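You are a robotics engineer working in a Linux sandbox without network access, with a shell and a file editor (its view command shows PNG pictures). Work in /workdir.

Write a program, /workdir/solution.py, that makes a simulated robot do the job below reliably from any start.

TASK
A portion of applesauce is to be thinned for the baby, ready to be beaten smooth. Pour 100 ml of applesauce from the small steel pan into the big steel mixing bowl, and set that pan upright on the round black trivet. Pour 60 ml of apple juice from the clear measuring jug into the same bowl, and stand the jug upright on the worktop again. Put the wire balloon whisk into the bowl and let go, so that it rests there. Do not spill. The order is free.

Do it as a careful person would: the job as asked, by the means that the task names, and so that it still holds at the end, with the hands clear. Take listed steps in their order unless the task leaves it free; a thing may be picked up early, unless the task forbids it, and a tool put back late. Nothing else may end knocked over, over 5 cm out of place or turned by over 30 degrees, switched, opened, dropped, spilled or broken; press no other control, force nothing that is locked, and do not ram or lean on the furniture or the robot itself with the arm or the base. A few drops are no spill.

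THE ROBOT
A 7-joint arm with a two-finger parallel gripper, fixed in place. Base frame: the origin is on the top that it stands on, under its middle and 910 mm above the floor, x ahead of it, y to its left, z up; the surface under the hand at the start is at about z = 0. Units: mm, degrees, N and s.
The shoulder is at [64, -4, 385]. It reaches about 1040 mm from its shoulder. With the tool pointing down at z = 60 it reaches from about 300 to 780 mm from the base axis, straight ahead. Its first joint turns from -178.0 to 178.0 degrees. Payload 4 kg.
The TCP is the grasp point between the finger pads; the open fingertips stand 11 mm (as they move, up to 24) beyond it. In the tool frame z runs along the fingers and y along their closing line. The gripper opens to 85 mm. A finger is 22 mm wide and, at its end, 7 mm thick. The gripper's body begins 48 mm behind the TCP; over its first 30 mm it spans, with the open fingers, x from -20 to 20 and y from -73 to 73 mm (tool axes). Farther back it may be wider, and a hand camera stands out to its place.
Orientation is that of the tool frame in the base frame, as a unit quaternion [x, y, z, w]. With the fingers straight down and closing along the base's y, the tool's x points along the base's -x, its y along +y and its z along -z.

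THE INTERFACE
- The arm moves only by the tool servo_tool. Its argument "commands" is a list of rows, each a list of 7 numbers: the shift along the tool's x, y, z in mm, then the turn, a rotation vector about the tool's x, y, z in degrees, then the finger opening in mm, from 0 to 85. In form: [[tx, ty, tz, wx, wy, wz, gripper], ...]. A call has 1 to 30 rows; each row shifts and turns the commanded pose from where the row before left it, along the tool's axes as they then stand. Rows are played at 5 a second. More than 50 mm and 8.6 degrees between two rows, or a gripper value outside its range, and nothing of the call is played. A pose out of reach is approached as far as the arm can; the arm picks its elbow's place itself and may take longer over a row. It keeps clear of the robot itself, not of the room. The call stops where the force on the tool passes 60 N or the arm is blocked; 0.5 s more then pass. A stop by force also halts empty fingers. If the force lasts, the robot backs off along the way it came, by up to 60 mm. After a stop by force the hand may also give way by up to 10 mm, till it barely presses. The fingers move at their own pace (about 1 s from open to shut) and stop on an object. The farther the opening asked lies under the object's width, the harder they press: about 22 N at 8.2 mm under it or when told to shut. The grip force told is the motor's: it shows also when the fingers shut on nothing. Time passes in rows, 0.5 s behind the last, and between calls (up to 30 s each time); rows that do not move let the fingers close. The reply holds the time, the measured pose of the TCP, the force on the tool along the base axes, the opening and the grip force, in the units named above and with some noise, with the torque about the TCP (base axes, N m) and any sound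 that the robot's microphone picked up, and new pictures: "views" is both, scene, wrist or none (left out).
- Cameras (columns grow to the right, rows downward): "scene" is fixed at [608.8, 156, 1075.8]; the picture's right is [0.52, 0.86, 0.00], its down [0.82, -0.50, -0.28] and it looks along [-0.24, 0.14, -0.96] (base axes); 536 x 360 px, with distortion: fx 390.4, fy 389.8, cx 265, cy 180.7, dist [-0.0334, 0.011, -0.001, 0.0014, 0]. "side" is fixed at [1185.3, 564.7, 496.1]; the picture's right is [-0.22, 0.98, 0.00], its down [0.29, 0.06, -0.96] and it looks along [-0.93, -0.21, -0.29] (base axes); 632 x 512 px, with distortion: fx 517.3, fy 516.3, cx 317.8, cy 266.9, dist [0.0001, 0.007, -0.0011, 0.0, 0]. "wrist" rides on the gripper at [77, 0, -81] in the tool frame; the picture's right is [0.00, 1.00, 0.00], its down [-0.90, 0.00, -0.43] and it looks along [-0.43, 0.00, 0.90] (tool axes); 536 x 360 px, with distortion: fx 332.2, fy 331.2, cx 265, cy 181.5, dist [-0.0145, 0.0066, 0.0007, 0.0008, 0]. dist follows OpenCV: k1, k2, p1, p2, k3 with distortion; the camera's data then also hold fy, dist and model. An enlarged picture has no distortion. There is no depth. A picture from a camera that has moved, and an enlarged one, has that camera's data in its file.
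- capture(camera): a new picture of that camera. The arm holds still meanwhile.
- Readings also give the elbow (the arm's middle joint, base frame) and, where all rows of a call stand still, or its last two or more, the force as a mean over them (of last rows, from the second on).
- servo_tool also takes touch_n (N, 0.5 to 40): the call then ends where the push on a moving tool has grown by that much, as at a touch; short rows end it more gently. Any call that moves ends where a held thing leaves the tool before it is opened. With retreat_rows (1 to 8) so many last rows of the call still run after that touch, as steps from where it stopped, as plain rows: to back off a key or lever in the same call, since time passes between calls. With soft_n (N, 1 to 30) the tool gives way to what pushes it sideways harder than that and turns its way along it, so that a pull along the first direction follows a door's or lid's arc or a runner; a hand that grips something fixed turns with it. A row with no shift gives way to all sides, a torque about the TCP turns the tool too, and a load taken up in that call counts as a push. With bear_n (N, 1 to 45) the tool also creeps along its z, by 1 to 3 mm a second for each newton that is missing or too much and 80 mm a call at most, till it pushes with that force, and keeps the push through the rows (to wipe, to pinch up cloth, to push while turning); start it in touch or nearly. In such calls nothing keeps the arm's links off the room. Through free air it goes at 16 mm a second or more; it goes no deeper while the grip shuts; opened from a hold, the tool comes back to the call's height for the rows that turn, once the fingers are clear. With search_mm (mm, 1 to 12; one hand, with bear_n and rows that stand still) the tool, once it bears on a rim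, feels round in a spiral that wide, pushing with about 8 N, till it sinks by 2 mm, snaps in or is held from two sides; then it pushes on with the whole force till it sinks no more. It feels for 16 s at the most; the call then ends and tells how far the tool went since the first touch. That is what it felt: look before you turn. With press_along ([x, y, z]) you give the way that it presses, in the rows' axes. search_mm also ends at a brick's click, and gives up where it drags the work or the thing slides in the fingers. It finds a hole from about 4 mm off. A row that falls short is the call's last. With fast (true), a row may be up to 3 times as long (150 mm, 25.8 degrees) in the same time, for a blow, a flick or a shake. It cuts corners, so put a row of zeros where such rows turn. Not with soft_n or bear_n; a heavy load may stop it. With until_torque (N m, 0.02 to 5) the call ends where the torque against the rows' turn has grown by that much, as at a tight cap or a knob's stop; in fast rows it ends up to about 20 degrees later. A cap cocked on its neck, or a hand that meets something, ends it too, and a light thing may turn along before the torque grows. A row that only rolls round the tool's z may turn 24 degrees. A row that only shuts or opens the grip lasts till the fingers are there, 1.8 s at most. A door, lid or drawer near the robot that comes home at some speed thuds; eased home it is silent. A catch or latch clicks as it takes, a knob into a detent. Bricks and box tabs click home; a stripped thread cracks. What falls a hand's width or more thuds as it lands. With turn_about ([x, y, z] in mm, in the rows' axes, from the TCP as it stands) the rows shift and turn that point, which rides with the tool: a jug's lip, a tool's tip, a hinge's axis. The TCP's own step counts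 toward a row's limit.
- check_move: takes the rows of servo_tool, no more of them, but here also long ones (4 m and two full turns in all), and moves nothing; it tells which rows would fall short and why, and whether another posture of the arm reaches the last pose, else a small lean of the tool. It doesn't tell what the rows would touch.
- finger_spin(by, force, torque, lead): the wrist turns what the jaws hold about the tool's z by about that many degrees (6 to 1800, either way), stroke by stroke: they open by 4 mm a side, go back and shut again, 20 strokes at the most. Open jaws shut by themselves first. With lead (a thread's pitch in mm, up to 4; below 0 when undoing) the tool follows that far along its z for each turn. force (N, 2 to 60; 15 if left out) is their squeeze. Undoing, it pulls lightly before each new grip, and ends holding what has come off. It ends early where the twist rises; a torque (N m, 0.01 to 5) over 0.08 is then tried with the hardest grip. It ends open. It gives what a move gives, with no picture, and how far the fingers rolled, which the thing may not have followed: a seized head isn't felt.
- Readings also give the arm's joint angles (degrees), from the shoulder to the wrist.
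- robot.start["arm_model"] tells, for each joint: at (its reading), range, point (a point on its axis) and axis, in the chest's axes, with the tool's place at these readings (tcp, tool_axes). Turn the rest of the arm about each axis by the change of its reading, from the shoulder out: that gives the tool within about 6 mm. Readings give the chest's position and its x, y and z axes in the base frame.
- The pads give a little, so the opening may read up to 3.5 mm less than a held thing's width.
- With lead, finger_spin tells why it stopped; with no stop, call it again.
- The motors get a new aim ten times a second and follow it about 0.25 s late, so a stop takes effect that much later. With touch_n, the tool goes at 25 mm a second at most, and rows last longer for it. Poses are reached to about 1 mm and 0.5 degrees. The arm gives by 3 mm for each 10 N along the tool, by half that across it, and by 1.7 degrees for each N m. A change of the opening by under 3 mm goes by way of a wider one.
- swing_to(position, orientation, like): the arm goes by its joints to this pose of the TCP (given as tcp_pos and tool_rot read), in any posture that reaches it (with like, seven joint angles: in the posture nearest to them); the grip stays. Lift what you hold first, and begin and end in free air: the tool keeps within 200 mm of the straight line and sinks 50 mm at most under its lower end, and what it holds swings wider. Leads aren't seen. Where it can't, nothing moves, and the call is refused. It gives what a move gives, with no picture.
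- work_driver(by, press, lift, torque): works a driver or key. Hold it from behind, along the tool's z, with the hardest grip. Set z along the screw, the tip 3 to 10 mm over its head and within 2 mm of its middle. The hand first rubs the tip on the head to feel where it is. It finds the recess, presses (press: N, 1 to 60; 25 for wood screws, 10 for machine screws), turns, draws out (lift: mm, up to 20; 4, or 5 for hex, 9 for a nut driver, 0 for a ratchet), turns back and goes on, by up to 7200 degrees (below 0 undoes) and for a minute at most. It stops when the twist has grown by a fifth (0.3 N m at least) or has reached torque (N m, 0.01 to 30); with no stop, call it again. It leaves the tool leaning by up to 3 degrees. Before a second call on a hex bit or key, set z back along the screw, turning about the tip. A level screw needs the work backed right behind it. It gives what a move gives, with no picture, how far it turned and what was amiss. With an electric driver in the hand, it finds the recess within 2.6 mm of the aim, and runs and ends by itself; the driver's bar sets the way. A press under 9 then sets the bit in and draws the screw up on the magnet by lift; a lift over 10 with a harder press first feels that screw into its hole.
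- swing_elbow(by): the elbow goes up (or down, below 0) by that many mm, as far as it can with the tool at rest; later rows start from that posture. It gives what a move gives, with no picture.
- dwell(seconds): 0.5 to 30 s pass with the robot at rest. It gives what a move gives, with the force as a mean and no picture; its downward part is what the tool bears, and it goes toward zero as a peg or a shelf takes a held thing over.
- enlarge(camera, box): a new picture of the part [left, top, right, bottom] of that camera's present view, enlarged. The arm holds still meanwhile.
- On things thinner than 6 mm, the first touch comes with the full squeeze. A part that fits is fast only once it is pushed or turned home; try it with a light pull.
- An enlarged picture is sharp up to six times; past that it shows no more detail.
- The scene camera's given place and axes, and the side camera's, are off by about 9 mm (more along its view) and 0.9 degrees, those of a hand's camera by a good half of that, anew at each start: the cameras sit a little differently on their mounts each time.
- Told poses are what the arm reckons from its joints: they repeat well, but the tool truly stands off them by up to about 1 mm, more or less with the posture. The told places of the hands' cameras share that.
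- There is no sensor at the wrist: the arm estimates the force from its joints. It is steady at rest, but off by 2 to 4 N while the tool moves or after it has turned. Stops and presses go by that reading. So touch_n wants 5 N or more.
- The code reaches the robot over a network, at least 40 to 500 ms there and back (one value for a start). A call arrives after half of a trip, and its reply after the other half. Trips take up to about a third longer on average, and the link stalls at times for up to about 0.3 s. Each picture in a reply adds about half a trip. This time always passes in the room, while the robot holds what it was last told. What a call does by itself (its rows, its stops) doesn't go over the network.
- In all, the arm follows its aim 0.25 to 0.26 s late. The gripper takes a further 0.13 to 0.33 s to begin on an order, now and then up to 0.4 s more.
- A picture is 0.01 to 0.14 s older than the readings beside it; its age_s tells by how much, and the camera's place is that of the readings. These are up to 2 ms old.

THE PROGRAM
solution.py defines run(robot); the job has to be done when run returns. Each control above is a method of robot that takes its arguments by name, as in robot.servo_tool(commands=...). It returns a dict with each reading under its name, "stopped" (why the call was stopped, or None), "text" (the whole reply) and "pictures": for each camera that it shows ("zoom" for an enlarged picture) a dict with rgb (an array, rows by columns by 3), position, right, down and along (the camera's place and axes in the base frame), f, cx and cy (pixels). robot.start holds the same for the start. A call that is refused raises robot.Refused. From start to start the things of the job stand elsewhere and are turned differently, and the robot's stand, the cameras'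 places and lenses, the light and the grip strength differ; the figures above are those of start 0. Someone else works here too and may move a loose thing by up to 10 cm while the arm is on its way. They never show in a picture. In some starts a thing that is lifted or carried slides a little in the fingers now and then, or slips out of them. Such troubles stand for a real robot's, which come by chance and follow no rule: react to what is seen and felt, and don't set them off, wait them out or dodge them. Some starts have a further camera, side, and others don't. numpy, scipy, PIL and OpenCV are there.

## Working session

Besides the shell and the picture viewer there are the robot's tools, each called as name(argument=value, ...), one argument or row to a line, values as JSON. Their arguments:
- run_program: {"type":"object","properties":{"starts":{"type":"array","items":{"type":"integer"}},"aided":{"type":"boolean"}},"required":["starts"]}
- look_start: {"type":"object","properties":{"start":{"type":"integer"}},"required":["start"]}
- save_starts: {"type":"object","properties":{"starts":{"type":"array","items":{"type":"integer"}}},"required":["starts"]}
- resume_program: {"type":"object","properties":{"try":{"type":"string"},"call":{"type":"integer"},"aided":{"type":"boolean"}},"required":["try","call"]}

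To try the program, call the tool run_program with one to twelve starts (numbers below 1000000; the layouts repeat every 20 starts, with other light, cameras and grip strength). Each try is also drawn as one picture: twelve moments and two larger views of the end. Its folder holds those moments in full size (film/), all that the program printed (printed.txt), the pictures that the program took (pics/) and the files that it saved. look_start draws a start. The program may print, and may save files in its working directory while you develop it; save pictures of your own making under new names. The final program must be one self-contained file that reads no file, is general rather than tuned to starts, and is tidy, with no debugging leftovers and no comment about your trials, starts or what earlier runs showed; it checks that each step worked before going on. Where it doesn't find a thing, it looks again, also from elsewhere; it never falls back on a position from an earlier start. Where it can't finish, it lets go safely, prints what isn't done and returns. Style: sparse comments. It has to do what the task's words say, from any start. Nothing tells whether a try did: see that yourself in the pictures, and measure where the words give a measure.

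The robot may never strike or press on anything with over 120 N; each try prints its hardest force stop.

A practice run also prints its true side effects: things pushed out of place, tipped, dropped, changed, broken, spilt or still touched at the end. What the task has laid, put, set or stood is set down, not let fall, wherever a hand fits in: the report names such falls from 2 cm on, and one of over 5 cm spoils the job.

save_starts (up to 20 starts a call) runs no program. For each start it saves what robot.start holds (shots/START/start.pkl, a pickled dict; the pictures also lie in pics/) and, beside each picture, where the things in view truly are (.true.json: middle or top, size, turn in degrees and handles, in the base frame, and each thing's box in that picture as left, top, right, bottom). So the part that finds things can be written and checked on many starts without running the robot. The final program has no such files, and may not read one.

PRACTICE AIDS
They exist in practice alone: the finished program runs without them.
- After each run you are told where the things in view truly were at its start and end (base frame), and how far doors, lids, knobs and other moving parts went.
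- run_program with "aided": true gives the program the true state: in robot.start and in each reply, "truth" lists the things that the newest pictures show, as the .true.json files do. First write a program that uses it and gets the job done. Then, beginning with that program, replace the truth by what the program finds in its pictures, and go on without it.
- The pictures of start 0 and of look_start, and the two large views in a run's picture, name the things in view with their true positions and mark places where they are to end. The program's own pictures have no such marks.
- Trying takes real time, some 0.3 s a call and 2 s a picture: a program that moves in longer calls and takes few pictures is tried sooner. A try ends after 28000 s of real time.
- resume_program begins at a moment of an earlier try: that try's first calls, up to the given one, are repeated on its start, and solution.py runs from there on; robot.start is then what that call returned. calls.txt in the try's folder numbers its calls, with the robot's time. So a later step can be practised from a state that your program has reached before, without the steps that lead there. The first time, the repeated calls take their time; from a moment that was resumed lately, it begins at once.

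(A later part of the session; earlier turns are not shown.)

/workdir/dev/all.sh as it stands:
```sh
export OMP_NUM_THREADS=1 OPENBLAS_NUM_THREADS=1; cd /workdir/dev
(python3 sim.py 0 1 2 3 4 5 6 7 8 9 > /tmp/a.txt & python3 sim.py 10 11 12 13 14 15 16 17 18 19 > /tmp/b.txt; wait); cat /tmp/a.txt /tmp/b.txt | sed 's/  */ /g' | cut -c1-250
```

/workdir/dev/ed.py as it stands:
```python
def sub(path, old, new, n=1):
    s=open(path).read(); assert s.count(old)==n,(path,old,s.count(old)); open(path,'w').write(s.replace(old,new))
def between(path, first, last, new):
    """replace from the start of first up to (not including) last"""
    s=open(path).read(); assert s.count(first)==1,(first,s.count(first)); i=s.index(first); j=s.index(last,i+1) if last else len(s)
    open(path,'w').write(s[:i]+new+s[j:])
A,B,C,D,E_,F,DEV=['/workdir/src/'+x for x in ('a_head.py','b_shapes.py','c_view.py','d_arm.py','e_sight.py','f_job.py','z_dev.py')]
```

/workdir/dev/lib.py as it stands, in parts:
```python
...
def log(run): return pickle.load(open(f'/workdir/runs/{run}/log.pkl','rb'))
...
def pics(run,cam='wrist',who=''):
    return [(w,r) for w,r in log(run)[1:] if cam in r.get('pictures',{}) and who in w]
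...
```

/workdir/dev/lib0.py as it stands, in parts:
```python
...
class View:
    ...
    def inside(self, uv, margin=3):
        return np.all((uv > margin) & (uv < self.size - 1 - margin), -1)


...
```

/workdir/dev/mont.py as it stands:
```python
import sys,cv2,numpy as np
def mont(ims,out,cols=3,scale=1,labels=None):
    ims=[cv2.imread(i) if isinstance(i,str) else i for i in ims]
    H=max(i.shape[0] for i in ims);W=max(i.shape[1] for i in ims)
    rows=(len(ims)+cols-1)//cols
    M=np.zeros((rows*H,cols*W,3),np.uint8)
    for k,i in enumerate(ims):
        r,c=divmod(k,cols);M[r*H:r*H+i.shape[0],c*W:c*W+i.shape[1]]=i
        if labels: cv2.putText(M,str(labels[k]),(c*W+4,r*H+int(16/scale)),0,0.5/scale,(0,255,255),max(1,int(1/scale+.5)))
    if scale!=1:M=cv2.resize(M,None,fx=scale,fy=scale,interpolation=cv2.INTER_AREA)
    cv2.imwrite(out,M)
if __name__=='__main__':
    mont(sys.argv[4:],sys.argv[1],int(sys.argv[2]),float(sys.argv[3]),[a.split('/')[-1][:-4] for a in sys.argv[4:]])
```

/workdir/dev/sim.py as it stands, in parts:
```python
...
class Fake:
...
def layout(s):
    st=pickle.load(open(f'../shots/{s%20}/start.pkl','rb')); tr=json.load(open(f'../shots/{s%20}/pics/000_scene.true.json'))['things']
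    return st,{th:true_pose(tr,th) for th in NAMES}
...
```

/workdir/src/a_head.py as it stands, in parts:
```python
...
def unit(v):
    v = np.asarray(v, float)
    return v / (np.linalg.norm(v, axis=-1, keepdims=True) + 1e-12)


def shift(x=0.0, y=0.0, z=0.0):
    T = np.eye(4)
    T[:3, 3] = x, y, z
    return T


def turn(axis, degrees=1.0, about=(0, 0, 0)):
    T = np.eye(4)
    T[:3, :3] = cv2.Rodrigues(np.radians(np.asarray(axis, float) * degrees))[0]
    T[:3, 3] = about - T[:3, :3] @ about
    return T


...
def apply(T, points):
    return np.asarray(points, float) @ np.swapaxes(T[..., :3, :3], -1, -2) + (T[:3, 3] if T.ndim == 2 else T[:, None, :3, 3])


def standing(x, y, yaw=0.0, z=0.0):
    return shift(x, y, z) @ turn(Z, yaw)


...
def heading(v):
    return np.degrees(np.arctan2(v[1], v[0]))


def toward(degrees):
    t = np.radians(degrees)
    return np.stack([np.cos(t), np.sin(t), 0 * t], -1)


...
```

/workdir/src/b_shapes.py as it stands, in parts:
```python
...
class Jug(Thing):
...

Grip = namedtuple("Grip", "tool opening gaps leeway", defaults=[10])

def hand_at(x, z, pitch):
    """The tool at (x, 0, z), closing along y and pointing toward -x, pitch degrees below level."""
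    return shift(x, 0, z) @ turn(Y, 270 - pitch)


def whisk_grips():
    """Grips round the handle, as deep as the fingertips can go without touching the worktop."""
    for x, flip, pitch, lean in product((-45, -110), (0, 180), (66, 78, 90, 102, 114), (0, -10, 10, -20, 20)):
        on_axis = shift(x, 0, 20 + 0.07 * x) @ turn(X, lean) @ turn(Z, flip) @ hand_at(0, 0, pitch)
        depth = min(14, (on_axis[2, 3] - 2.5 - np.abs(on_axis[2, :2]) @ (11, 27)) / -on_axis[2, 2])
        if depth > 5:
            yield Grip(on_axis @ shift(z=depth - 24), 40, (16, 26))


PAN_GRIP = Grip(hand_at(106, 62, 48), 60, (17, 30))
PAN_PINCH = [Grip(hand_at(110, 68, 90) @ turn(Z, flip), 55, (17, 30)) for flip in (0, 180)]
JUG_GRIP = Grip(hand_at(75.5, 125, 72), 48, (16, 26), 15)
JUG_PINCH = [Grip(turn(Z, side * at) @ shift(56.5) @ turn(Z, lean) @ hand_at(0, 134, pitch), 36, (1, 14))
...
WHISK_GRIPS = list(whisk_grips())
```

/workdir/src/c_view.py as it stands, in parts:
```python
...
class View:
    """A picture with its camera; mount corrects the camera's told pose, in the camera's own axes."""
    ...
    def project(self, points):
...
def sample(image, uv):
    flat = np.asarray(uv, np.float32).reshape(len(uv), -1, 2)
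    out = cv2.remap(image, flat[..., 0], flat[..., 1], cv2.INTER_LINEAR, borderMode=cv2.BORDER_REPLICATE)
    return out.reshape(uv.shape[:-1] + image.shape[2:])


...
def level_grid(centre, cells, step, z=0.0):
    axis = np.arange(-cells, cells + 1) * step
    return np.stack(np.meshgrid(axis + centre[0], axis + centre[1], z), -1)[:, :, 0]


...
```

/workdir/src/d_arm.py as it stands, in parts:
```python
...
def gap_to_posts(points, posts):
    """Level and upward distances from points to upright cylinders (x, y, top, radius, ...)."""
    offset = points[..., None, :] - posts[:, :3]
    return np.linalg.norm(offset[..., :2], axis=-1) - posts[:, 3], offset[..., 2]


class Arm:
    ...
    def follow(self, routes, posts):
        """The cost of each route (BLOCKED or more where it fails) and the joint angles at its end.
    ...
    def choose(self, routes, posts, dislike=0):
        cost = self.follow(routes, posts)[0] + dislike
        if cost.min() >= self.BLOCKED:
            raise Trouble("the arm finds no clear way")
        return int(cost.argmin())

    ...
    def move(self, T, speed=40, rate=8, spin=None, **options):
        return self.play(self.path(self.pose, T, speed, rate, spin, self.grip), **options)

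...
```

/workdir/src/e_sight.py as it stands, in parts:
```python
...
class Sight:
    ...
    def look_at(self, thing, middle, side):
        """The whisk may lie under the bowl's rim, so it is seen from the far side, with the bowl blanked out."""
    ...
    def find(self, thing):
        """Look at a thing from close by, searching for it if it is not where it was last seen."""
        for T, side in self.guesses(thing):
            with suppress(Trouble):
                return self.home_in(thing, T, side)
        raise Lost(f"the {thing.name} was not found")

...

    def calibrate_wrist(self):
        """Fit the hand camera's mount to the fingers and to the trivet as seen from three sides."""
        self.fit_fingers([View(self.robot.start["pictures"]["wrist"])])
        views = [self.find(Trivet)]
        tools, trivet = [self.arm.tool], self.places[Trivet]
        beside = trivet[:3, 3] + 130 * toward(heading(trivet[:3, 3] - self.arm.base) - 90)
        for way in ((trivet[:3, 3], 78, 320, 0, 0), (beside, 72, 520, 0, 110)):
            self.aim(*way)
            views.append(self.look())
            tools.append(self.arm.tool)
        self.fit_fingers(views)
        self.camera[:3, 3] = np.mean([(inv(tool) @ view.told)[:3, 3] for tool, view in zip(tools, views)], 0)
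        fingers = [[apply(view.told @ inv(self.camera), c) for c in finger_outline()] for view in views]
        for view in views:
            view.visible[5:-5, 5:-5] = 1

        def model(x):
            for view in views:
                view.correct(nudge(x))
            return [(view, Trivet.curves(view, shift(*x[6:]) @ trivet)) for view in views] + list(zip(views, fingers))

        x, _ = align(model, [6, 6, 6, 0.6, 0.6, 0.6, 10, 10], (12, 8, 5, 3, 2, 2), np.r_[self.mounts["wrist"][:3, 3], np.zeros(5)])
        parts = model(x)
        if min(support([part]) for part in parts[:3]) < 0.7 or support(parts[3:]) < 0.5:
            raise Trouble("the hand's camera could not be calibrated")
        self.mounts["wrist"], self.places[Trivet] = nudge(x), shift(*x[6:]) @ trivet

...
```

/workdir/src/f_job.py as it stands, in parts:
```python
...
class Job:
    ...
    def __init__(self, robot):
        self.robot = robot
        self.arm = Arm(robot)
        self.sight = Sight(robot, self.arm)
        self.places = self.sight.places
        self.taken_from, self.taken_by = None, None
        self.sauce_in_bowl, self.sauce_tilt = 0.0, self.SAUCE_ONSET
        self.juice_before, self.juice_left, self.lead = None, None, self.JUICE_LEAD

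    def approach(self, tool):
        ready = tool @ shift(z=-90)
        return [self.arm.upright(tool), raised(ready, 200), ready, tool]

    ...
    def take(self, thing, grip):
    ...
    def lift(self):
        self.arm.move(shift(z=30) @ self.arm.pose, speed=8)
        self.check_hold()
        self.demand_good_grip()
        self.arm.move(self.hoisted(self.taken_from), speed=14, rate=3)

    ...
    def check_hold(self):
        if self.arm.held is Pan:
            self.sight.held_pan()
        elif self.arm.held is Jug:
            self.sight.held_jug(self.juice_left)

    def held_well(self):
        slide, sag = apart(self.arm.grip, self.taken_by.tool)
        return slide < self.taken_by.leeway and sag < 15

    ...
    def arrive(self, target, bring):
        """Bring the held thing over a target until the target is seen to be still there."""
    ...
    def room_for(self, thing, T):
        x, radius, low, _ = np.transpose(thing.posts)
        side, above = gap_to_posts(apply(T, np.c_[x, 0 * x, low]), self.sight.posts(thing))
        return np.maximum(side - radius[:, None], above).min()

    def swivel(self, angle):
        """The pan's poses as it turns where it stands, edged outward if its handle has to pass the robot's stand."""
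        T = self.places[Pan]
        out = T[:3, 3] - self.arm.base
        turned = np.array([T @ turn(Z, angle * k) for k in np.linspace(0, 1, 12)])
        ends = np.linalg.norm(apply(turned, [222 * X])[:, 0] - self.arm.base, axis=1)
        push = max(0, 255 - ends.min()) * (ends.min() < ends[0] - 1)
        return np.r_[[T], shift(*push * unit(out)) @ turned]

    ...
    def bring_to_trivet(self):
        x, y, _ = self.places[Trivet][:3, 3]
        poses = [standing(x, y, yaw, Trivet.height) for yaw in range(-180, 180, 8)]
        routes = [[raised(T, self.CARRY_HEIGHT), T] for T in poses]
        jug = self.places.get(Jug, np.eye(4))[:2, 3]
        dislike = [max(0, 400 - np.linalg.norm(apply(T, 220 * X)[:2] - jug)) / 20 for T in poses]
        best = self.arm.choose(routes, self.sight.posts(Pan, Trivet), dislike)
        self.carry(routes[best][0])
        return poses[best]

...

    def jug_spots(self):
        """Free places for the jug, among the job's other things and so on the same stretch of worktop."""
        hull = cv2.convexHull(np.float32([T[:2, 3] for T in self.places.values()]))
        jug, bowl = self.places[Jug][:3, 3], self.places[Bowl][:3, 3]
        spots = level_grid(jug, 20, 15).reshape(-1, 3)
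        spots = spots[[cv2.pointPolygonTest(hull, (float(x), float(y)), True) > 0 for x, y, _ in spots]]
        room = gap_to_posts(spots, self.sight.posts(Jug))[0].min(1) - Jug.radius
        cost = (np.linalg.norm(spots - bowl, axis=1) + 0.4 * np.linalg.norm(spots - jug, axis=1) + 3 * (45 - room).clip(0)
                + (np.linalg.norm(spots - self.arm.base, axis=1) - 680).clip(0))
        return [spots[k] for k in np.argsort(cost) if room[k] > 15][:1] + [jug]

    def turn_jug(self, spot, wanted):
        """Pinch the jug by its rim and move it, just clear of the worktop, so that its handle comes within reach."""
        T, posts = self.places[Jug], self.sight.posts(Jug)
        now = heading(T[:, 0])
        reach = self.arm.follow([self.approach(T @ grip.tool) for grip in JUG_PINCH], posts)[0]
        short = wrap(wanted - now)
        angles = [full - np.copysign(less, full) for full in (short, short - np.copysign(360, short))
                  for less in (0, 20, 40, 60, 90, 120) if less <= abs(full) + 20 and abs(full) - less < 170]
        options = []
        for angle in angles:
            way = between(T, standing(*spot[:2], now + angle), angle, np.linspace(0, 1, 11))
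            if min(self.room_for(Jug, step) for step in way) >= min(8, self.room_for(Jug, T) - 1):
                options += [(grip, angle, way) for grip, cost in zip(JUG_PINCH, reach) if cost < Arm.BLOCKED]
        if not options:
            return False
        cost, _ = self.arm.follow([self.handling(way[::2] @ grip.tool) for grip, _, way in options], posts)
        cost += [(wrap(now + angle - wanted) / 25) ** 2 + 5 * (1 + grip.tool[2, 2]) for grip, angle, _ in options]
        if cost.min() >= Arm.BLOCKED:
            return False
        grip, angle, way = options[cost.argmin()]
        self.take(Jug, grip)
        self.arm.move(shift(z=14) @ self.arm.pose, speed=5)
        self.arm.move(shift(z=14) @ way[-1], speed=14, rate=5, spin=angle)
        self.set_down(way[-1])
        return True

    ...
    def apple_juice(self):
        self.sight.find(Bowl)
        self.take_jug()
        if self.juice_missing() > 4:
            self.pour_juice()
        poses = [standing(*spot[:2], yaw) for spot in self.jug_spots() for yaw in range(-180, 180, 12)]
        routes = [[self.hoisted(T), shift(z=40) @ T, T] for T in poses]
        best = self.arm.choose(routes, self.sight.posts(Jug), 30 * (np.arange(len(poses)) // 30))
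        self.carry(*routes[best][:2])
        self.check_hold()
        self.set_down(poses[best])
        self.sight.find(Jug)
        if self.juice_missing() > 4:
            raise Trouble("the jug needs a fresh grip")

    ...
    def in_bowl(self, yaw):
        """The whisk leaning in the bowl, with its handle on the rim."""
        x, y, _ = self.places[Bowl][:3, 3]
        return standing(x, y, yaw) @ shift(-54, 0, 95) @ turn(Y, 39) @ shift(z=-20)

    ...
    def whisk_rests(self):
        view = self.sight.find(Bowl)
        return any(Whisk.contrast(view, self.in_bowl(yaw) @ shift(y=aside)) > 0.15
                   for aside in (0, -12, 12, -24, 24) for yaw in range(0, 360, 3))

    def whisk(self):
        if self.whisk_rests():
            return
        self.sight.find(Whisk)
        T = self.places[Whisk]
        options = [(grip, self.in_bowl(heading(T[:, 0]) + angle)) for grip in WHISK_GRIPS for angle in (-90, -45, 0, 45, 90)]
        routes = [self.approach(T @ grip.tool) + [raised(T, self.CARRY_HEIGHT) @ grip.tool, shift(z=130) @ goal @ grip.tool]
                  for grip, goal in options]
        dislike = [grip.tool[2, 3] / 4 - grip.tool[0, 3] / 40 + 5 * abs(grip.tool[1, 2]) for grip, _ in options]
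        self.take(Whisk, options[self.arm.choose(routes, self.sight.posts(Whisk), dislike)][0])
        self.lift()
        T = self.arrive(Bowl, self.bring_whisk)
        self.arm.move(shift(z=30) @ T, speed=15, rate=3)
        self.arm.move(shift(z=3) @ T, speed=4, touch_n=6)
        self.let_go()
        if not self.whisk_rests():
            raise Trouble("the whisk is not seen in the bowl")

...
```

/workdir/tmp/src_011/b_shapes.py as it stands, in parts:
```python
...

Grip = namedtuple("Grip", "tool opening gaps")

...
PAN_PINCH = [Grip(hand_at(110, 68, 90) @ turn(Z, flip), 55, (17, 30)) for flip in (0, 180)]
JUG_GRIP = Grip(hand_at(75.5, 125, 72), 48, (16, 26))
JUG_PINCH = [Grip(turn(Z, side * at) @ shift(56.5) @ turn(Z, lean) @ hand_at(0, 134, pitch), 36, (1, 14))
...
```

View /tmp/m6.png

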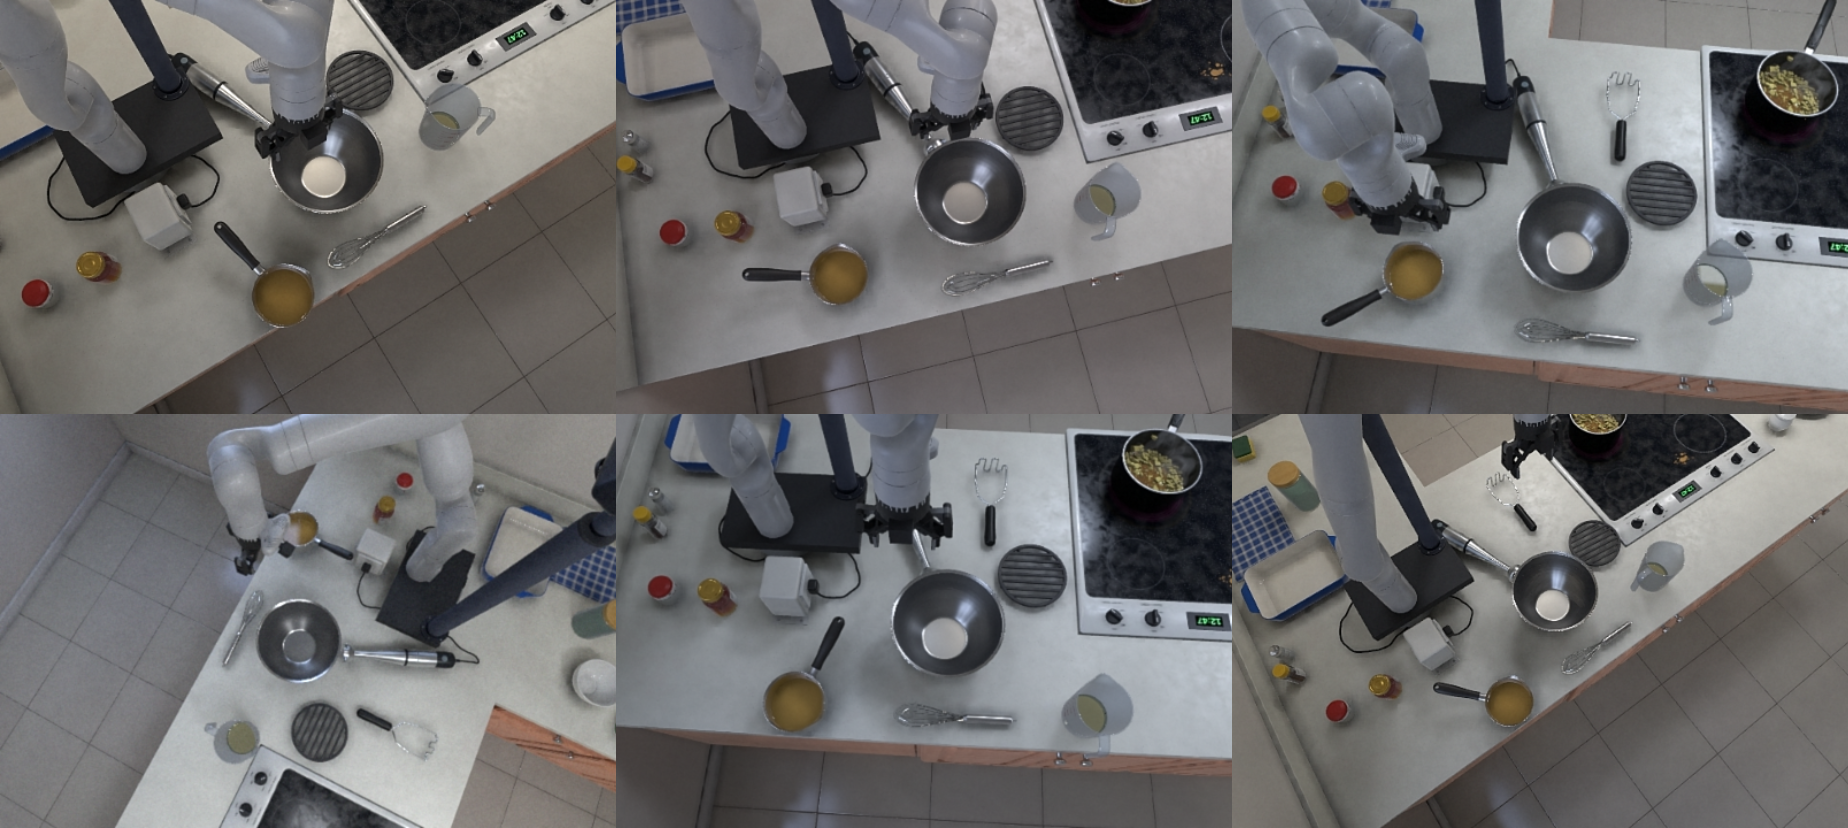

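```bash
cd /workdir/runs/022_start1003; ls . film | head -50; cat printed.txt; tail -22 calls.txt | cut -c1-200; ls pics | tail -12
```

```text
.:
calls.txt
film
film.png
pics
printed.txt
solution.py

film:
00_0s.png
01_31s.png
02_56s.png
03_75s.png
04_96s.png
05_108s.png
06_138s.png
07_166s.png
08_220s.png
09_262s.png
10_331s.png
11_372s.png
applesauce in the bowl: 101 ml (measured)
apple juice in the bowl: 37 ml
apple juice in the bowl: 52 ml
apple juice in the bowl: 62 ml
whisk: the whisk slipped out of the fingers
120 313.2 s servo_tool
121 314.1 s servo_tool
122 319.9 s swing_to
123 320.9 s servo_tool
124 325.1 s swing_to
125 326.0 s servo_tool
126 330.9 s swing_to
127 331.8 s servo_tool
128 344.5 s swing_to
129 347.0 s servo_tool
130 347.9 s servo_tool
131 350.1 s servo_tool
132 351.0 s servo_tool
133 354.3 s servo_tool
134 356.4 s servo_tool
135 358.1 s servo_tool
136 361.2 s servo_tool
137 363.7 s servo_tool
138 365.0 s servo_tool
139 369.1 s swing_to
140 371.2 s servo_tool
141 372.1 s servo_tool
151_wrist.json
151_wrist.png
153_wrist.json
153_wrist.png
156_wrist.json
156_wrist.png
159_wrist.json
159_wrist.png
162_wrist.json
162_wrist.png
172_wrist.json
172_wrist.png
```

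```bash
cd /workdir/runs/022_start1003; python3 - <<'EOF'
import cv2,numpy as np
ims=[cv2.imread(p) for p in ('pics/159_wrist.png','pics/162_wrist.png','pics/172_wrist.png','film/11_372s.png')]
ims=[cv2.resize(i,(int(i.shape[1]*480/i.shape[0]),480)) for i in ims]
a,b=np.hstack(ims[:2]),np.hstack(ims[2:]); w=max(a.shape[1],b.shape[1])
cv2.imwrite('/tmp/m6.png',np.vstack([np.pad(i,((0,0),(0,w-i.shape[1]),(0,0))) for i in (a,b)]))
EOF
```

```text
(no output)
```

View /tmp/m6.png

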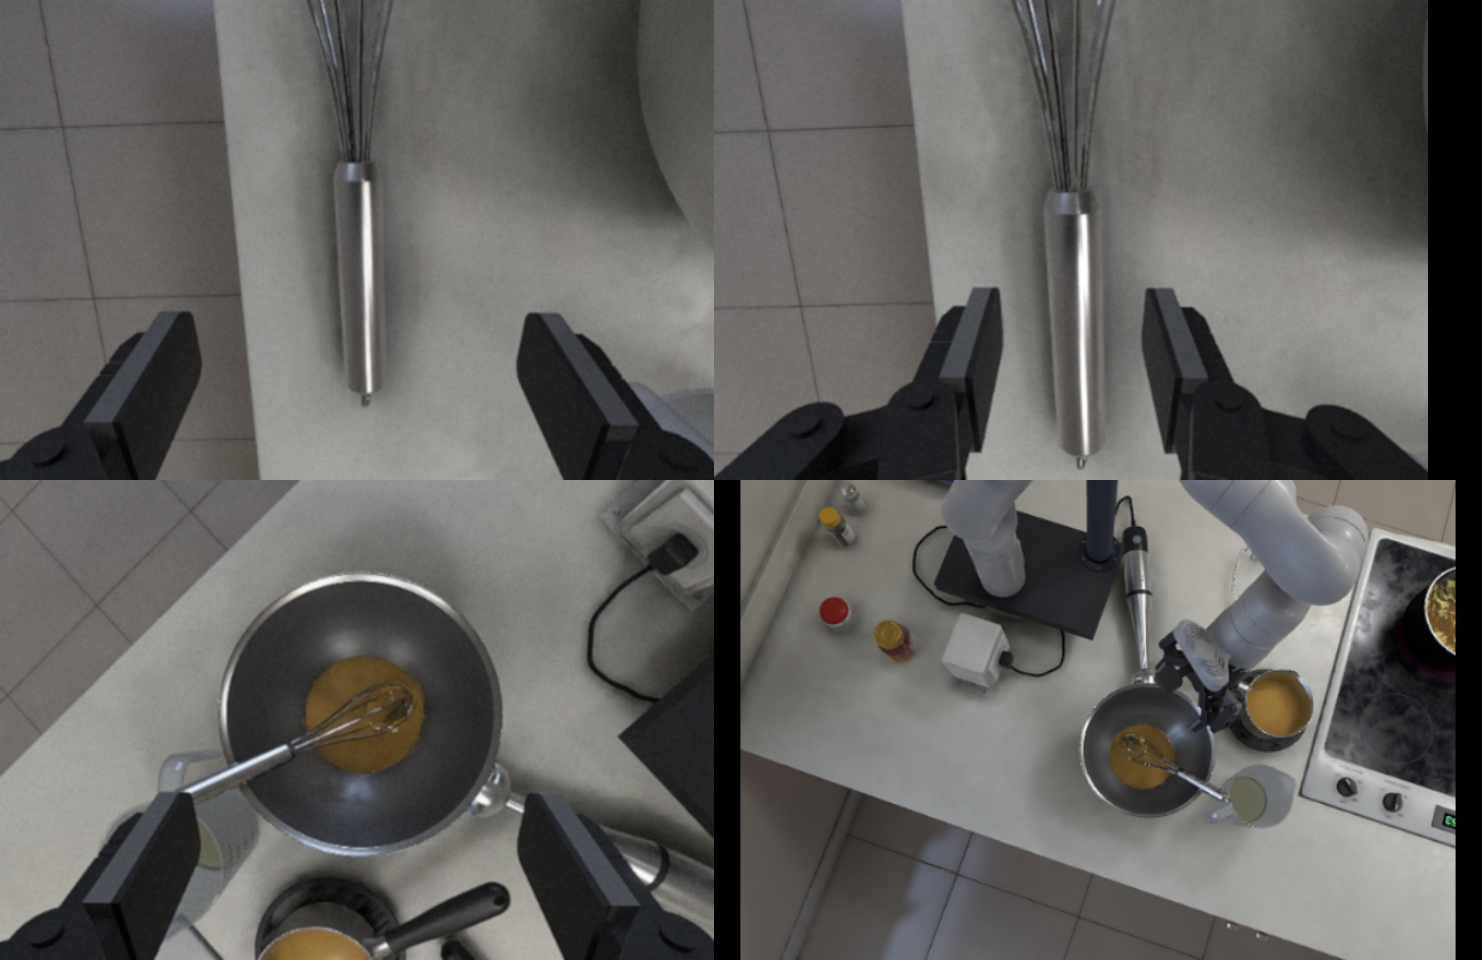

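```bash
cd /workdir/dev; python3 - <<'EOF'
from ed import *
sub(B,"product((-45, -110), (0, 180), (66, 78, 90, 102, 114), (0, -10, 10, -20, 20))","product((-45, -80, -115), (0, 180), range(54, 127, 12), (0, -10, 10, -20, 20))")
sub(B,"PAN_GRIP = Grip(hand_at(106, 62, 48), 60, (17, 30))","PAN_GRIP = Grip(hand_at(106, 62, 48), 60, (17, 30))")
sub(B,'Grip = namedtuple("Grip", "tool opening gaps leeway", defaults=[10])','Grip = namedtuple("Grip", "tool opening gaps")')
sub(B,"48, (16, 26), 15)","48, (16, 26))")
sub(F,"return slide < self.taken_by.leeway and sag < 15","return slide < 15 and sag < 15")
sub(F,"tries=7","tries=10")
sub(F,"        self.taken_from, self.taken_by = None, None\n","        self.taken_from, self.taken_by, self.worktop = None, None, []\n")
between(F,"    def jug_spots(self)","    def turn_jug",'''    def jug_spots(self):
        """Free places for the jug, among those where the job's things have stood and so on the same stretch of worktop."""
        self.worktop += [T[:2, 3] for T in self.places.values()]
        hull, jug = cv2.convexHull(np.float32(self.worktop)), self.places[Jug][:3, 3]
        spots = level_grid(jug, 30, 10).reshape(-1, 3)
        spots = spots[[cv2.pointPolygonTest(hull, (float(x), float(y)), True) > 0 for x, y, _ in spots]]
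        room = gap_to_posts(spots, self.sight.posts(Jug))[0].min(1) - Jug.radius
        cost = (np.linalg.norm(spots - self.arm.base, axis=1) + 0.4 * np.linalg.norm(spots - jug, axis=1)
                + 4 * (62 - room).clip(0) + self.crowding(Whisk, spots, 230))
        return [spots[k] for k in np.argsort(cost) if room[k] > 15][:1] + [jug]

''')
sub(F,'''    def swivel(self, angle):''','''    def crowding(self, thing, points, reach):
        """How far the points lie within reach of a thing that the hand has yet to get at."""
        if thing not in self.places:
            return 0
        body = apply(self.places[thing], [x * X for x, *_ in thing.posts])
        return (reach - np.linalg.norm((points[..., None, :] - body)[..., :2], axis=-1).min(-1)).clip(0)

    def swivel(self, angle):''')
sub(F,'''        jug = self.places.get(Jug, np.eye(4))[:2, 3]
        dislike = [max(0, 400 - np.linalg.norm(apply(T, 220 * X)[:2] - jug)) / 20 for T in poses]
''','''        dislike = [self.crowding(Jug, apply(T, 220 * X), 350) / 20 for T in poses]
''')
sub(F,"min(8, self.room_for(Jug, T) - 1)","min(12, self.room_for(Jug, T) - 1)")
sub(F,'''        best = self.arm.choose(routes, self.sight.posts(Jug), 30 * (np.arange(len(poses)) // 30))
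''','''        dislike = [30 * (k // 30) + self.crowding(Whisk, apply(T, 95 * X), 200) / 25 for k, T in enumerate(poses)]
        best = self.arm.choose(routes, self.sight.posts(Jug), dislike)
''')
between(F,"    def whisk(self):","        T = self.arrive(Bowl, self.bring_whisk)",'''    def take_whisk(self):
        """Take the whisk by its handle; if it lies under the bowl's rim, draw it out before raising it."""
        self.sight.find(Whisk)
        T, posts = self.places[Whisk], self.sight.posts(Whisk)
        out = min(apply(T, np.outer(range(-140, 141, 10), X)) - self.places[Bowl][:3, 3], key=np.linalg.norm)
        clear = shift(*unit(out) * max(0, 195 - np.linalg.norm(out))) @ T
        reach = self.arm.follow([self.approach(T @ grip.tool) for grip in WHISK_GRIPS], posts)[0]
        options = [(WHISK_GRIPS[k], self.in_bowl(heading(T[:, 0]) + angle))
                   for k in np.argsort(reach)[:60] for angle in (-90, -45, 0, 45, 90)]
        routes = [self.approach(T @ grip.tool) + [shift(z=z) @ P @ grip.tool for z, P in ((30, clear), (150, clear), (130, goal))]
                  for grip, goal in options]
        dislike = [grip.tool[2, 3] / 4 - grip.tool[0, 3] / 40 + 5 * abs(grip.tool[1, 2]) for grip, _ in options]
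        self.take(Whisk, options[self.arm.choose(routes, posts, dislike)][0])
        self.taken_from = clear
        self.lift()

    def whisk(self):
        if self.whisk_rests():
            return
        self.take_whisk()
''')
sub(F,"self.arm.move(shift(z=30) @ self.arm.pose, speed=8)\n        self.check_hold()","self.arm.move(shift(z=30) @ self.taken_from, speed=8)\n        self.check_hold()")
EOF
sh all.sh
```

```text
0 305s J3max82 P90@-167 put@-107 P48@-107 pour-30 put@-100 J70@52 put[329 686]@-71 J72@-71 pour-40 put[329 687]@-108 W90@-90 put@-135 [] 8
1 270s J3max83 P90@25 put@-65 P48@-65 pour-30 put@-100 J72@-103 pour-40 put[333 675]@-120 W90@-80 put@-120 [] 6
2 274s J3max82 P48@-103 pour-30 put@-100 J70@-22 put[333 678]@-112 J72@-112 pour-30 put[333 678]@-108 W90@-90 put@-135 [] 7
3 274s J3max83 P48@-49 pour-20 put@-100 J70@4 put[332 685]@-92 J72@-92 pour-40 put[332 685]@-108 W90@-90 put@-135 [] 6
4 235s J3max82 P48@-94 pour-30 put@-100 J72@-91 pour-40 put[339 653]@-108 W90@-90 put@-135 [] 5
5 276s J3max81 P48@-35 pour-20 put@-100 J70@61 put[340 641]@-154 J72@-154 pour120 put[340 641]@168 W90@-90 put@-135 [] 7
6 274s J3max82 P48@-86 pour-30 put@-100 J70@155 put[344 646]@-114 J72@-114 pour-30 put[344 646]@-120 W90@-90 put@-135 [] 7
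7 319s J3max82 P90@172 put@-68 P48@-68 pour-30 put@-100 J70@3 put[330 682]@-112 J72@-112 pour-30 put[330 683]@-108 W90@-90 put@-135 [] 8
8 316s J3max67 P90@155 put@-70 P48@-70 pour-30 put@-100 J55@-2 put[339 703]@-72 J72@-72 pour-30 put[339 703]@-108 W90@-90 put@-120 [] 6
9 309s J3max82 P90@79 put@-71 P48@-71 pour-30 put@-100 J70@-62 put[335 669]@-112 J72@-112 pour-30 put[335 669]@-108 W90@-90 put@-135 [] 7
10 274s J3max83 P48@-10 pour-40 put@-100 J70@46 put[330 684]@-72 J72@-72 pour-40 put[330 684]@-120 W78@-78 put@-120 [] 9
11 236s J3max82 P48@-60 pour-30 put@-100 J72@-130 pour-30 put[338 658]@-96 W90@-86 put@-135 [] 5
12 275s J3max68 P48@-39 pour-30 put@-100 J42@36 put[343 696]@-72 J72@-72 pour-30 put[343 696]@-120 W90@-90 put@-120 [] 7
13 265s J3max74 P90@-136 put@-106 P48@-106 pour-30 put@-116 J72@-89 pour-40 put[414 709]@-144 W90@-90 put@-135 [] 6
14 274s J3max82 P48@-67 pour-30 put@-100 J70@76 put[338 652]@-173 J72@-173 pour120 put[338 652]@168 W90@-90 put@-135 [] 7
15 275s J3max81 P48@-101 pour-30 put@-100 J70@156 put[343 647]@-114 J72@-114 pour-30 put[343 647]@-96 W78@-90 put@-0 [] 5
16 280s J3max70 P90@-180 put@-60 P48@-60 pour-30 put@-100 J72@-111 pour-30 put[338 705]@-108 W90@-90 put@-120 [] 6
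17 275s J3max81 P48@-95 pour-30 put@-100 J70@56 put[346 640]@-74 J72@-74 pour-40 put[346 640]@-120 W90@-90 put@-135 [] 7
18 273s J3max82 P48@-70 pour-30 put@-100 J70@-24 put[338 655]@-113 J72@-113 pour-30 put[338 655]@-108 W90@-90 put@-135 [] 6
19 274s J3max68 P48@-65 pour-30 put@-100 J70@164 put[328 734]@-130 J72@-130 pour-30 put[328 734]@-108 W90@-90 put@-120 [] 6
```

```bash
cd /workdir/dev; python3 - <<'EOF'
from lib import *
ims=[]
for run in ('021_start127','023_start1003'):
    P=pics(run,'wrist','calibrate_wrist')
    w,r=P[-1]; m=log(run)[-1][1]['mounts']['wrist']; v=View(r['pictures']['wrist'],m)
    g=level_grid((330,620),300,1.0); im=sample(v.rgb,v.project(g)).astype(np.uint8)[...,::-1].copy()
    for k in range(100,600,100):
        cv2.line(im,(k-30,0),(k-30,600),(0,255,0),1); cv2.putText(im,f'x{k}',(k-28,12),0,.45,(0,255,255))
    for k in range(400,901,100):
        cv2.line(im,(0,k-320),(600,k-320),(0,255,0),1); cv2.putText(im,f'y{k}',(2,k-322),0,.45,(0,255,255))
    ims.append(im)
cv2.imwrite('/tmp/m6.png',np.hstack(ims))
EOF
```

```text
(no output)
```

View /tmp/m6.png

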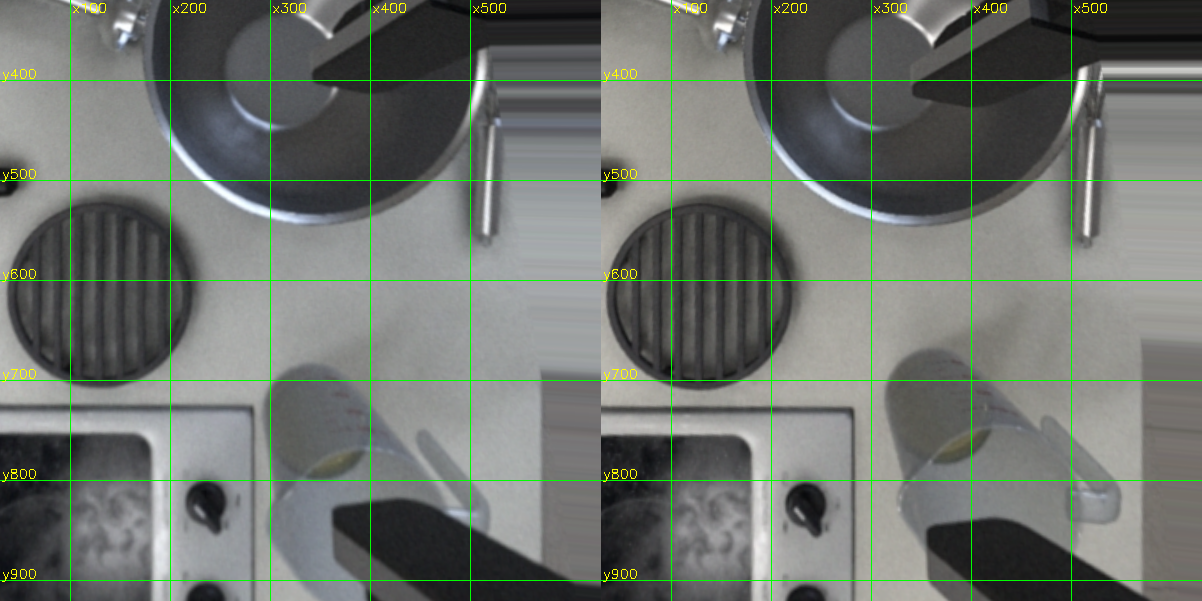

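```bash
cd /workdir/dev; python3 - <<'EOF'
from ed import *
between(F,"        spots = spots[[cv2.pointPolygonTest","    def turn_jug",'''        inside = np.array([cv2.pointPolygonTest(hull, (float(x), float(y)), True) for x, y, _ in spots])
        room = gap_to_posts(spots, self.sight.posts(Jug))[0].min(1) - Jug.radius
        cost = (np.linalg.norm(spots - self.arm.base, axis=1) + 0.4 * np.linalg.norm(spots - jug, axis=1)
                + 4 * (62 - room).clip(0) + 2 * (30 - inside).clip(0) + self.crowding(Whisk, spots, 230))
        return [spots[k] for k in np.argsort(cost) if room[k] > 15 and inside[k] > 0][:1] + [jug]

''')
EOF
cat > t38.py <<'EOF'
from sim import *
def try_whisk(st,W):
    r=Fake(st,W); j=Job(r); S=j.sight; S.places.update(W); S.find=lambda th:S.look_at(th,apply(S.places[th],th.middle),0); S.scene_calibrated=True
    class V: hide=lambda *a:None
    S.look=V
    S.recheck=lambda th:S.places[th]; S.watch=lambda th:0.; j.whisk_rests=lambda:S.places[Whisk][2,3]>50
    try: j.whisk()
    except Trouble as e: return 'FAIL '+str(e)
    g=j.taken_by.tool; return f"ok x{g[0,3]:.0f} z{g[2,3]:.0f} dir{g[:3,2]}"
if __name__=='__main__':
  import re
  ends={}
  for l in open('/tmp/all.txt'):
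      m=re.findall(r'put\[(\d+) (\d+)\]@(-?\d+)',l)[-1]; ends[int(l.split()[0])]=list(map(float,m))
  rng=np.random.default_rng(int(sys.argv[1]))
  for k in range(25):
    s=rng.integers(20); st,W=layout(s); b=W[Bowl][:3,3]
    W[Pan]=standing(*W[Trivet][:2,3],-100,18)
    W[Jug]=standing(*ends[s])
    while True:
        T=shift(*rng.uniform(50,100)*toward(rng.uniform(0,360)))@W[Whisk]@turn(Z,rng.uniform(-8,8))
        if b[0]+120<T[0,3]<490 and np.linalg.norm(apply(T,[(x,0,0) for x in (-140,-100,-60)])[:,None]-apply(W[Jug],[(0,0,0),(50,0,0)]),axis=2).min()>70: break
    W[Whisk]=T; t=time.time()
    print((T[:2,3]-b[:2]).round(),s,ends[s],try_whisk(st,W),round(time.time()-t))
EOF
sh all.sh | tee /tmp/all.txt; export OMP_NUM_THREADS=1 OPENBLAS_NUM_THREADS=1; (python3 t38.py 0 >/tmp/a.txt & python3 t38.py 1 > /tmp/b.txt; wait); sort /tmp/a.txt /tmp/b.txt
```

```text
0 305s J3max82 P90@-167 put@-107 P48@-107 pour-30 put@-100 J70@52 put[339 656]@-73 J72@-73 pour-40 put[339 657]@-108 W90@-90 put@-135 [] 7
1 270s J3max83 P90@25 put@-65 P48@-65 pour-30 put@-100 J72@-103 pour-40 put[343 645]@-132 W90@-80 put@-120 [] 6
2 274s J3max82 P48@-103 pour-30 put@-100 J70@-22 put[343 648]@-114 J72@-114 pour-30 put[343 648]@-120 W90@-90 put@-135 [] 6
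3 275s J3max83 P48@-49 pour-20 put@-100 J70@4 put[342 665]@-113 J72@-113 pour-30 put[342 665]@-108 W90@-90 put@-135 [] 6
4 235s J3max82 P48@-94 pour-30 put@-100 J72@-91 pour-40 put[339 643]@-108 W90@-90 put@-135 [] 5
5 276s J3max81 P48@-35 pour-20 put@-100 J70@61 put[340 641]@-154 J72@-154 pour120 put[340 641]@168 W90@-90 put@-135 [] 8
6 274s J3max82 P48@-86 pour-30 put@-100 J70@155 put[364 636]@-116 J72@-116 pour-30 put[364 636]@-132 W90@-90 put@-135 [] 7
7 319s J3max82 P90@172 put@-68 P48@-68 pour-30 put@-100 J70@3 put[330 682]@-112 J72@-112 pour-30 put[330 683]@-108 W90@-90 put@-135 [] 7
8 353s J3max67 P90@155 put@-70 P48@-70 pour-30 put@-100 J55@-2 put[339 693]@-22 J70@-22 put[339 692]@-112 J72@-112 pour-30 put[339 693]@-108 W90@-90 put@-120 [] 8
9 309s J3max82 P90@79 put@-71 P48@-71 pour-30 put@-100 J70@-62 put[345 639]@-114 J72@-114 pour-30 put[345 639]@-120 W90@-90 put@-135 [] 7
10 275s J3max83 P48@-10 pour-40 put@-100 J70@46 put[340 654]@-93 J72@-93 pour-40 put[340 655]@-132 W78@-78 put@-120 [] 7
11 236s J3max82 P48@-60 pour-30 put@-100 J72@-130 pour-30 put[338 658]@-96 W90@-86 put@-135 [] 5
12 275s J3max68 P48@-39 pour-30 put@-100 J42@36 put[343 696]@-72 J72@-72 pour-30 put[343 696]@-120 W90@-90 put@-120 [] 7
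13 265s J3max74 P90@-136 put@-106 P48@-106 pour-30 put@-116 J72@-89 pour-40 put[414 699]@-144 W90@-90 put@-135 [] 5
14 275s J3max82 P48@-67 pour-30 put@-100 J70@76 put[338 642]@-153 J72@-153 pour120 put[338 642]@168 W90@-90 put@-135 [] 7
15 275s J3max81 P48@-101 pour-30 put@-100 J70@156 put[343 647]@-114 J72@-114 pour-30 put[343 647]@-96 W78@-90 put@-0 [] 6
16 281s J3max70 P90@-180 put@-60 P48@-60 pour-30 put@-100 J72@-111 pour-30 put[348 695]@-120 W90@-90 put@-120 [] 6
17 275s J3max81 P48@-95 pour-30 put@-100 J70@56 put[346 640]@-74 J72@-74 pour-40 put[346 640]@-120 W90@-90 put@-135 [] 7
18 273s J3max82 P48@-70 pour-30 put@-100 J70@-24 put[338 655]@-113 J72@-113 pour-30 put[338 655]@-108 W90@-90 put@-135 [] 7
19 273s J3max68 P48@-65 pour-30 put@-100 J70@164 put[338 704]@-112 J72@-112 pour-30 put[338 704]@-108 W90@-90 put@-120 [] 6
[125.  19.] 14 [338.0, 642.0, 168.0] ok x-115 z26 dir[ 0.  0. -1.] 1
[126.  49.] 8 [339.0, 693.0, -108.0] FAIL the arm finds no clear way 1
[128. -25.] 14 [338.0, 642.0, 168.0] FAIL the arm finds no clear way 1
[131.  28.] 18 [338.0, 655.0, -108.0] ok x-115 z26 dir[ 0.  0. -1.] 1
[133. -28.] 8 [339.0, 693.0, -108.0] FAIL the arm finds no clear way 0
[133. 102.] 19 [338.0, 704.0, -108.0] ok x-77 z28 dir[-0.21  0.   -0.98] 1
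[134.  65.] 9 [345.0, 639.0, -120.0] ok x-80 z26 dir[ 0.  0. -1.] 1
[135.  36.] 14 [338.0, 642.0, 168.0] FAIL the arm finds no clear way 1
[135.  52.] 3 [342.0, 665.0, -108.0] ok x-115 z26 dir[ 0.  0. -1.] 1
[136.  36.] 7 [330.0, 683.0, -108.0] ok x-115 z26 dir[ 0.  0. -1.] 1
[136. 103.] 17 [346.0, 640.0, -120.0] ok x-45 z27 dir[ 0.  0. -1.] 1
[137.  24.] 10 [340.0, 655.0, -132.0] ok x-115 z26 dir[ 0.  0. -1.] 1
[138.  59.] 4 [339.0, 643.0, -108.0] ok x-80 z26 dir[ 0.  0. -1.] 1
[138. -35.] 11 [338.0, 658.0, -96.0] FAIL the arm finds no clear way 1
[138. -36.] 9 [345.0, 639.0, -120.0] FAIL the arm finds no clear way 1
[139.  15.] 3 [342.0, 665.0, -108.0] ok x-115 z26 dir[ 0.  0. -1.] 1
[139. -15.] 11 [338.0, 658.0, -96.0] FAIL the arm finds no clear way 1
[139. 105.] 7 [330.0, 683.0, -108.0] ok x-45 z27 dir[ 0.  0. -1.] 1
[141.  64.] 14 [338.0, 642.0, 168.0] ok x-80 z26 dir[ 0.  0. -1.] 1
[142.  -0.] 2 [343.0, 648.0, -120.0] FAIL the arm finds no clear way 1
[142.  26.] 12 [343.0, 696.0, -120.0] ok x-112 z28 dir[-0.21  0.   -0.98] 1
[142.  60.] 9 [345.0, 639.0, -120.0] ok x-80 z26 dir[ 0.  0. -1.] 1
[145.  -3.] 17 [346.0, 640.0, -120.0] ok x-118 z28 dir[ 0.21  0.   -0.98] 1
[146.  30.] 17 [346.0, 640.0, -120.0] ok x-115 z26 dir[ 0.  0. -1.] 1
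[147.   2.] 3 [342.0, 665.0, -108.0] ok x-118 z28 dir[ 0.21  0.   -0.98] 1
[150. -37.] 17 [346.0, 640.0, -120.0] FAIL the arm finds no clear way 0
[151. -38.] 12 [343.0, 696.0, -120.0] FAIL the arm finds no clear way 1
[151. 106.] 3 [342.0, 665.0, -108.0] ok x-45 z27 dir[ 0.  0. -1.] 1
[152.  47.] 18 [338.0, 655.0, -108.0] ok x-80 z26 dir[ 0.  0. -1.] 1
[154.  61.] 4 [339.0, 643.0, -108.0] ok x-80 z26 dir[ 0.  0. -1.] 1
[155.  68.] 19 [338.0, 704.0, -108.0] ok x-45 z27 dir[ 0.  0. -1.] 1
[157.  63.] 14 [338.0, 642.0, 168.0] ok x-80 z26 dir[ 0.  0. -1.] 1
[157. -23.] 13 [414.0, 699.0, -144.0] ok x-118 z28 dir[ 0.21  0.   -0.98] 1
[158.  64.] 8 [339.0, 693.0, -108.0] ok x-45 z27 dir[ 0.  0. -1.] 1
[158.  98.] 5 [340.0, 641.0, 168.0] ok x-45 z27 dir[ 0.  0. -1.] 1
[158. -49.] 14 [338.0, 642.0, 168.0] FAIL the arm finds no clear way 1
[161. 111.] 18 [338.0, 655.0, -108.0] ok x-45 z27 dir[ 0.  0. -1.] 1
[163.  97.] 17 [346.0, 640.0, -120.0] ok x-45 z27 dir[ 0.  0. -1.] 1
[163. -53.] 0 [339.0, 657.0, -108.0] FAIL the arm finds no clear way 1
[164.  42.] 15 [343.0, 647.0, -96.0] ok x-115 z26 dir[ 0.  0. -1.] 1
[164. -31.] 17 [346.0, 640.0, -120.0] ok x-118 z28 dir[ 0.21 -0.   -0.98] 1
[170.  74.] 2 [343.0, 648.0, -120.0] ok x-45 z27 dir[ 0.  0. -1.] 1
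[172. 131.] 15 [343.0, 647.0, -96.0] ok x-43 z28 dir[-0.21  0.   -0.98] 1
[175. 116.] 2 [343.0, 648.0, -120.0] ok x-45 z27 dir[ 0.  0. -1.] 1
[175. 163.] 15 [343.0, 647.0, -96.0] ok x-43 z28 dir[-0.21  0.   -0.98] 1
[176. -31.] 17 [346.0, 640.0, -120.0] ok x-115 z26 dir[ 0.  0. -1.] 1
[176. 105.] 6 [364.0, 636.0, -132.0] ok x-45 z27 dir[ 0.  0. -1.] 1
[176. 117.] 10 [340.0, 655.0, -132.0] ok x-45 z27 dir[ 0.  0. -1.] 1
[178. 126.] 3 [342.0, 665.0, -108.0] ok x-45 z27 dir[ 0.  0. -1.] 1
[179. -54.] 3 [342.0, 665.0, -108.0] ok x-45 z34 dir[-0.   -0.34 -0.94] 1
```

```bash
cd /workdir/dev; python3 - <<'EOF'
from ed import *
sub(B,"range(54, 127, 12)","range(42, 139, 12)")
sub(B,"if depth > 5:","if depth + 6 * abs(on_axis[2, 0]) > 5:")
EOF
python3 -c "
from lib import *
print(len(WHISK_GRIPS))"
export OMP_NUM_THREADS=1 OPENBLAS_NUM_THREADS=1; (python3 t38.py 0 >/tmp/a.txt & python3 t38.py 1 > /tmp/b.txt; wait); sort /tmp/a.txt /tmp/b.txt | grep -v "0.  0. -1."
```

```text
114
[126.  49.] 8 [339.0, 693.0, -108.0] FAIL the arm finds no clear way 1
[128. -25.] 14 [338.0, 642.0, 168.0] FAIL the arm finds no clear way 1
[133. -28.] 8 [339.0, 693.0, -108.0] FAIL the arm finds no clear way 1
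[133. 102.] 19 [338.0, 704.0, -108.0] ok x-77 z28 dir[-0.21  0.   -0.98] 1
[135.  36.] 14 [338.0, 642.0, 168.0] FAIL the arm finds no clear way 1
[138. -35.] 11 [338.0, 658.0, -96.0] FAIL the arm finds no clear way 1
[138. -36.] 9 [345.0, 639.0, -120.0] FAIL the arm finds no clear way 1
[139. -15.] 11 [338.0, 658.0, -96.0] FAIL the arm finds no clear way 1
[142.  -0.] 2 [343.0, 648.0, -120.0] FAIL the arm finds no clear way 1
[142.  26.] 12 [343.0, 696.0, -120.0] ok x-112 z28 dir[-0.21  0.   -0.98] 1
[145.  -3.] 17 [346.0, 640.0, -120.0] ok x-118 z28 dir[ 0.21  0.   -0.98] 1
[147.   2.] 3 [342.0, 665.0, -108.0] ok x-118 z28 dir[ 0.21  0.   -0.98] 1
[150. -37.] 17 [346.0, 640.0, -120.0] FAIL the arm finds no clear way 1
[151. -38.] 12 [343.0, 696.0, -120.0] FAIL the arm finds no clear way 1
[157. -23.] 13 [414.0, 699.0, -144.0] ok x-118 z28 dir[ 0.21  0.   -0.98] 1
[158. -49.] 14 [338.0, 642.0, 168.0] FAIL the arm finds no clear way 1
[163. -53.] 0 [339.0, 657.0, -108.0] FAIL the arm finds no clear way 1
[164. -31.] 17 [346.0, 640.0, -120.0] ok x-118 z28 dir[ 0.21 -0.   -0.98] 1
[172. 131.] 15 [343.0, 647.0, -96.0] ok x-43 z28 dir[-0.21  0.   -0.98] 1
[175. 163.] 15 [343.0, 647.0, -96.0] ok x-43 z28 dir[-0.21  0.   -0.98] 1
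[179. -54.] 3 [342.0, 665.0, -108.0] FAIL the arm finds no clear way 1
```

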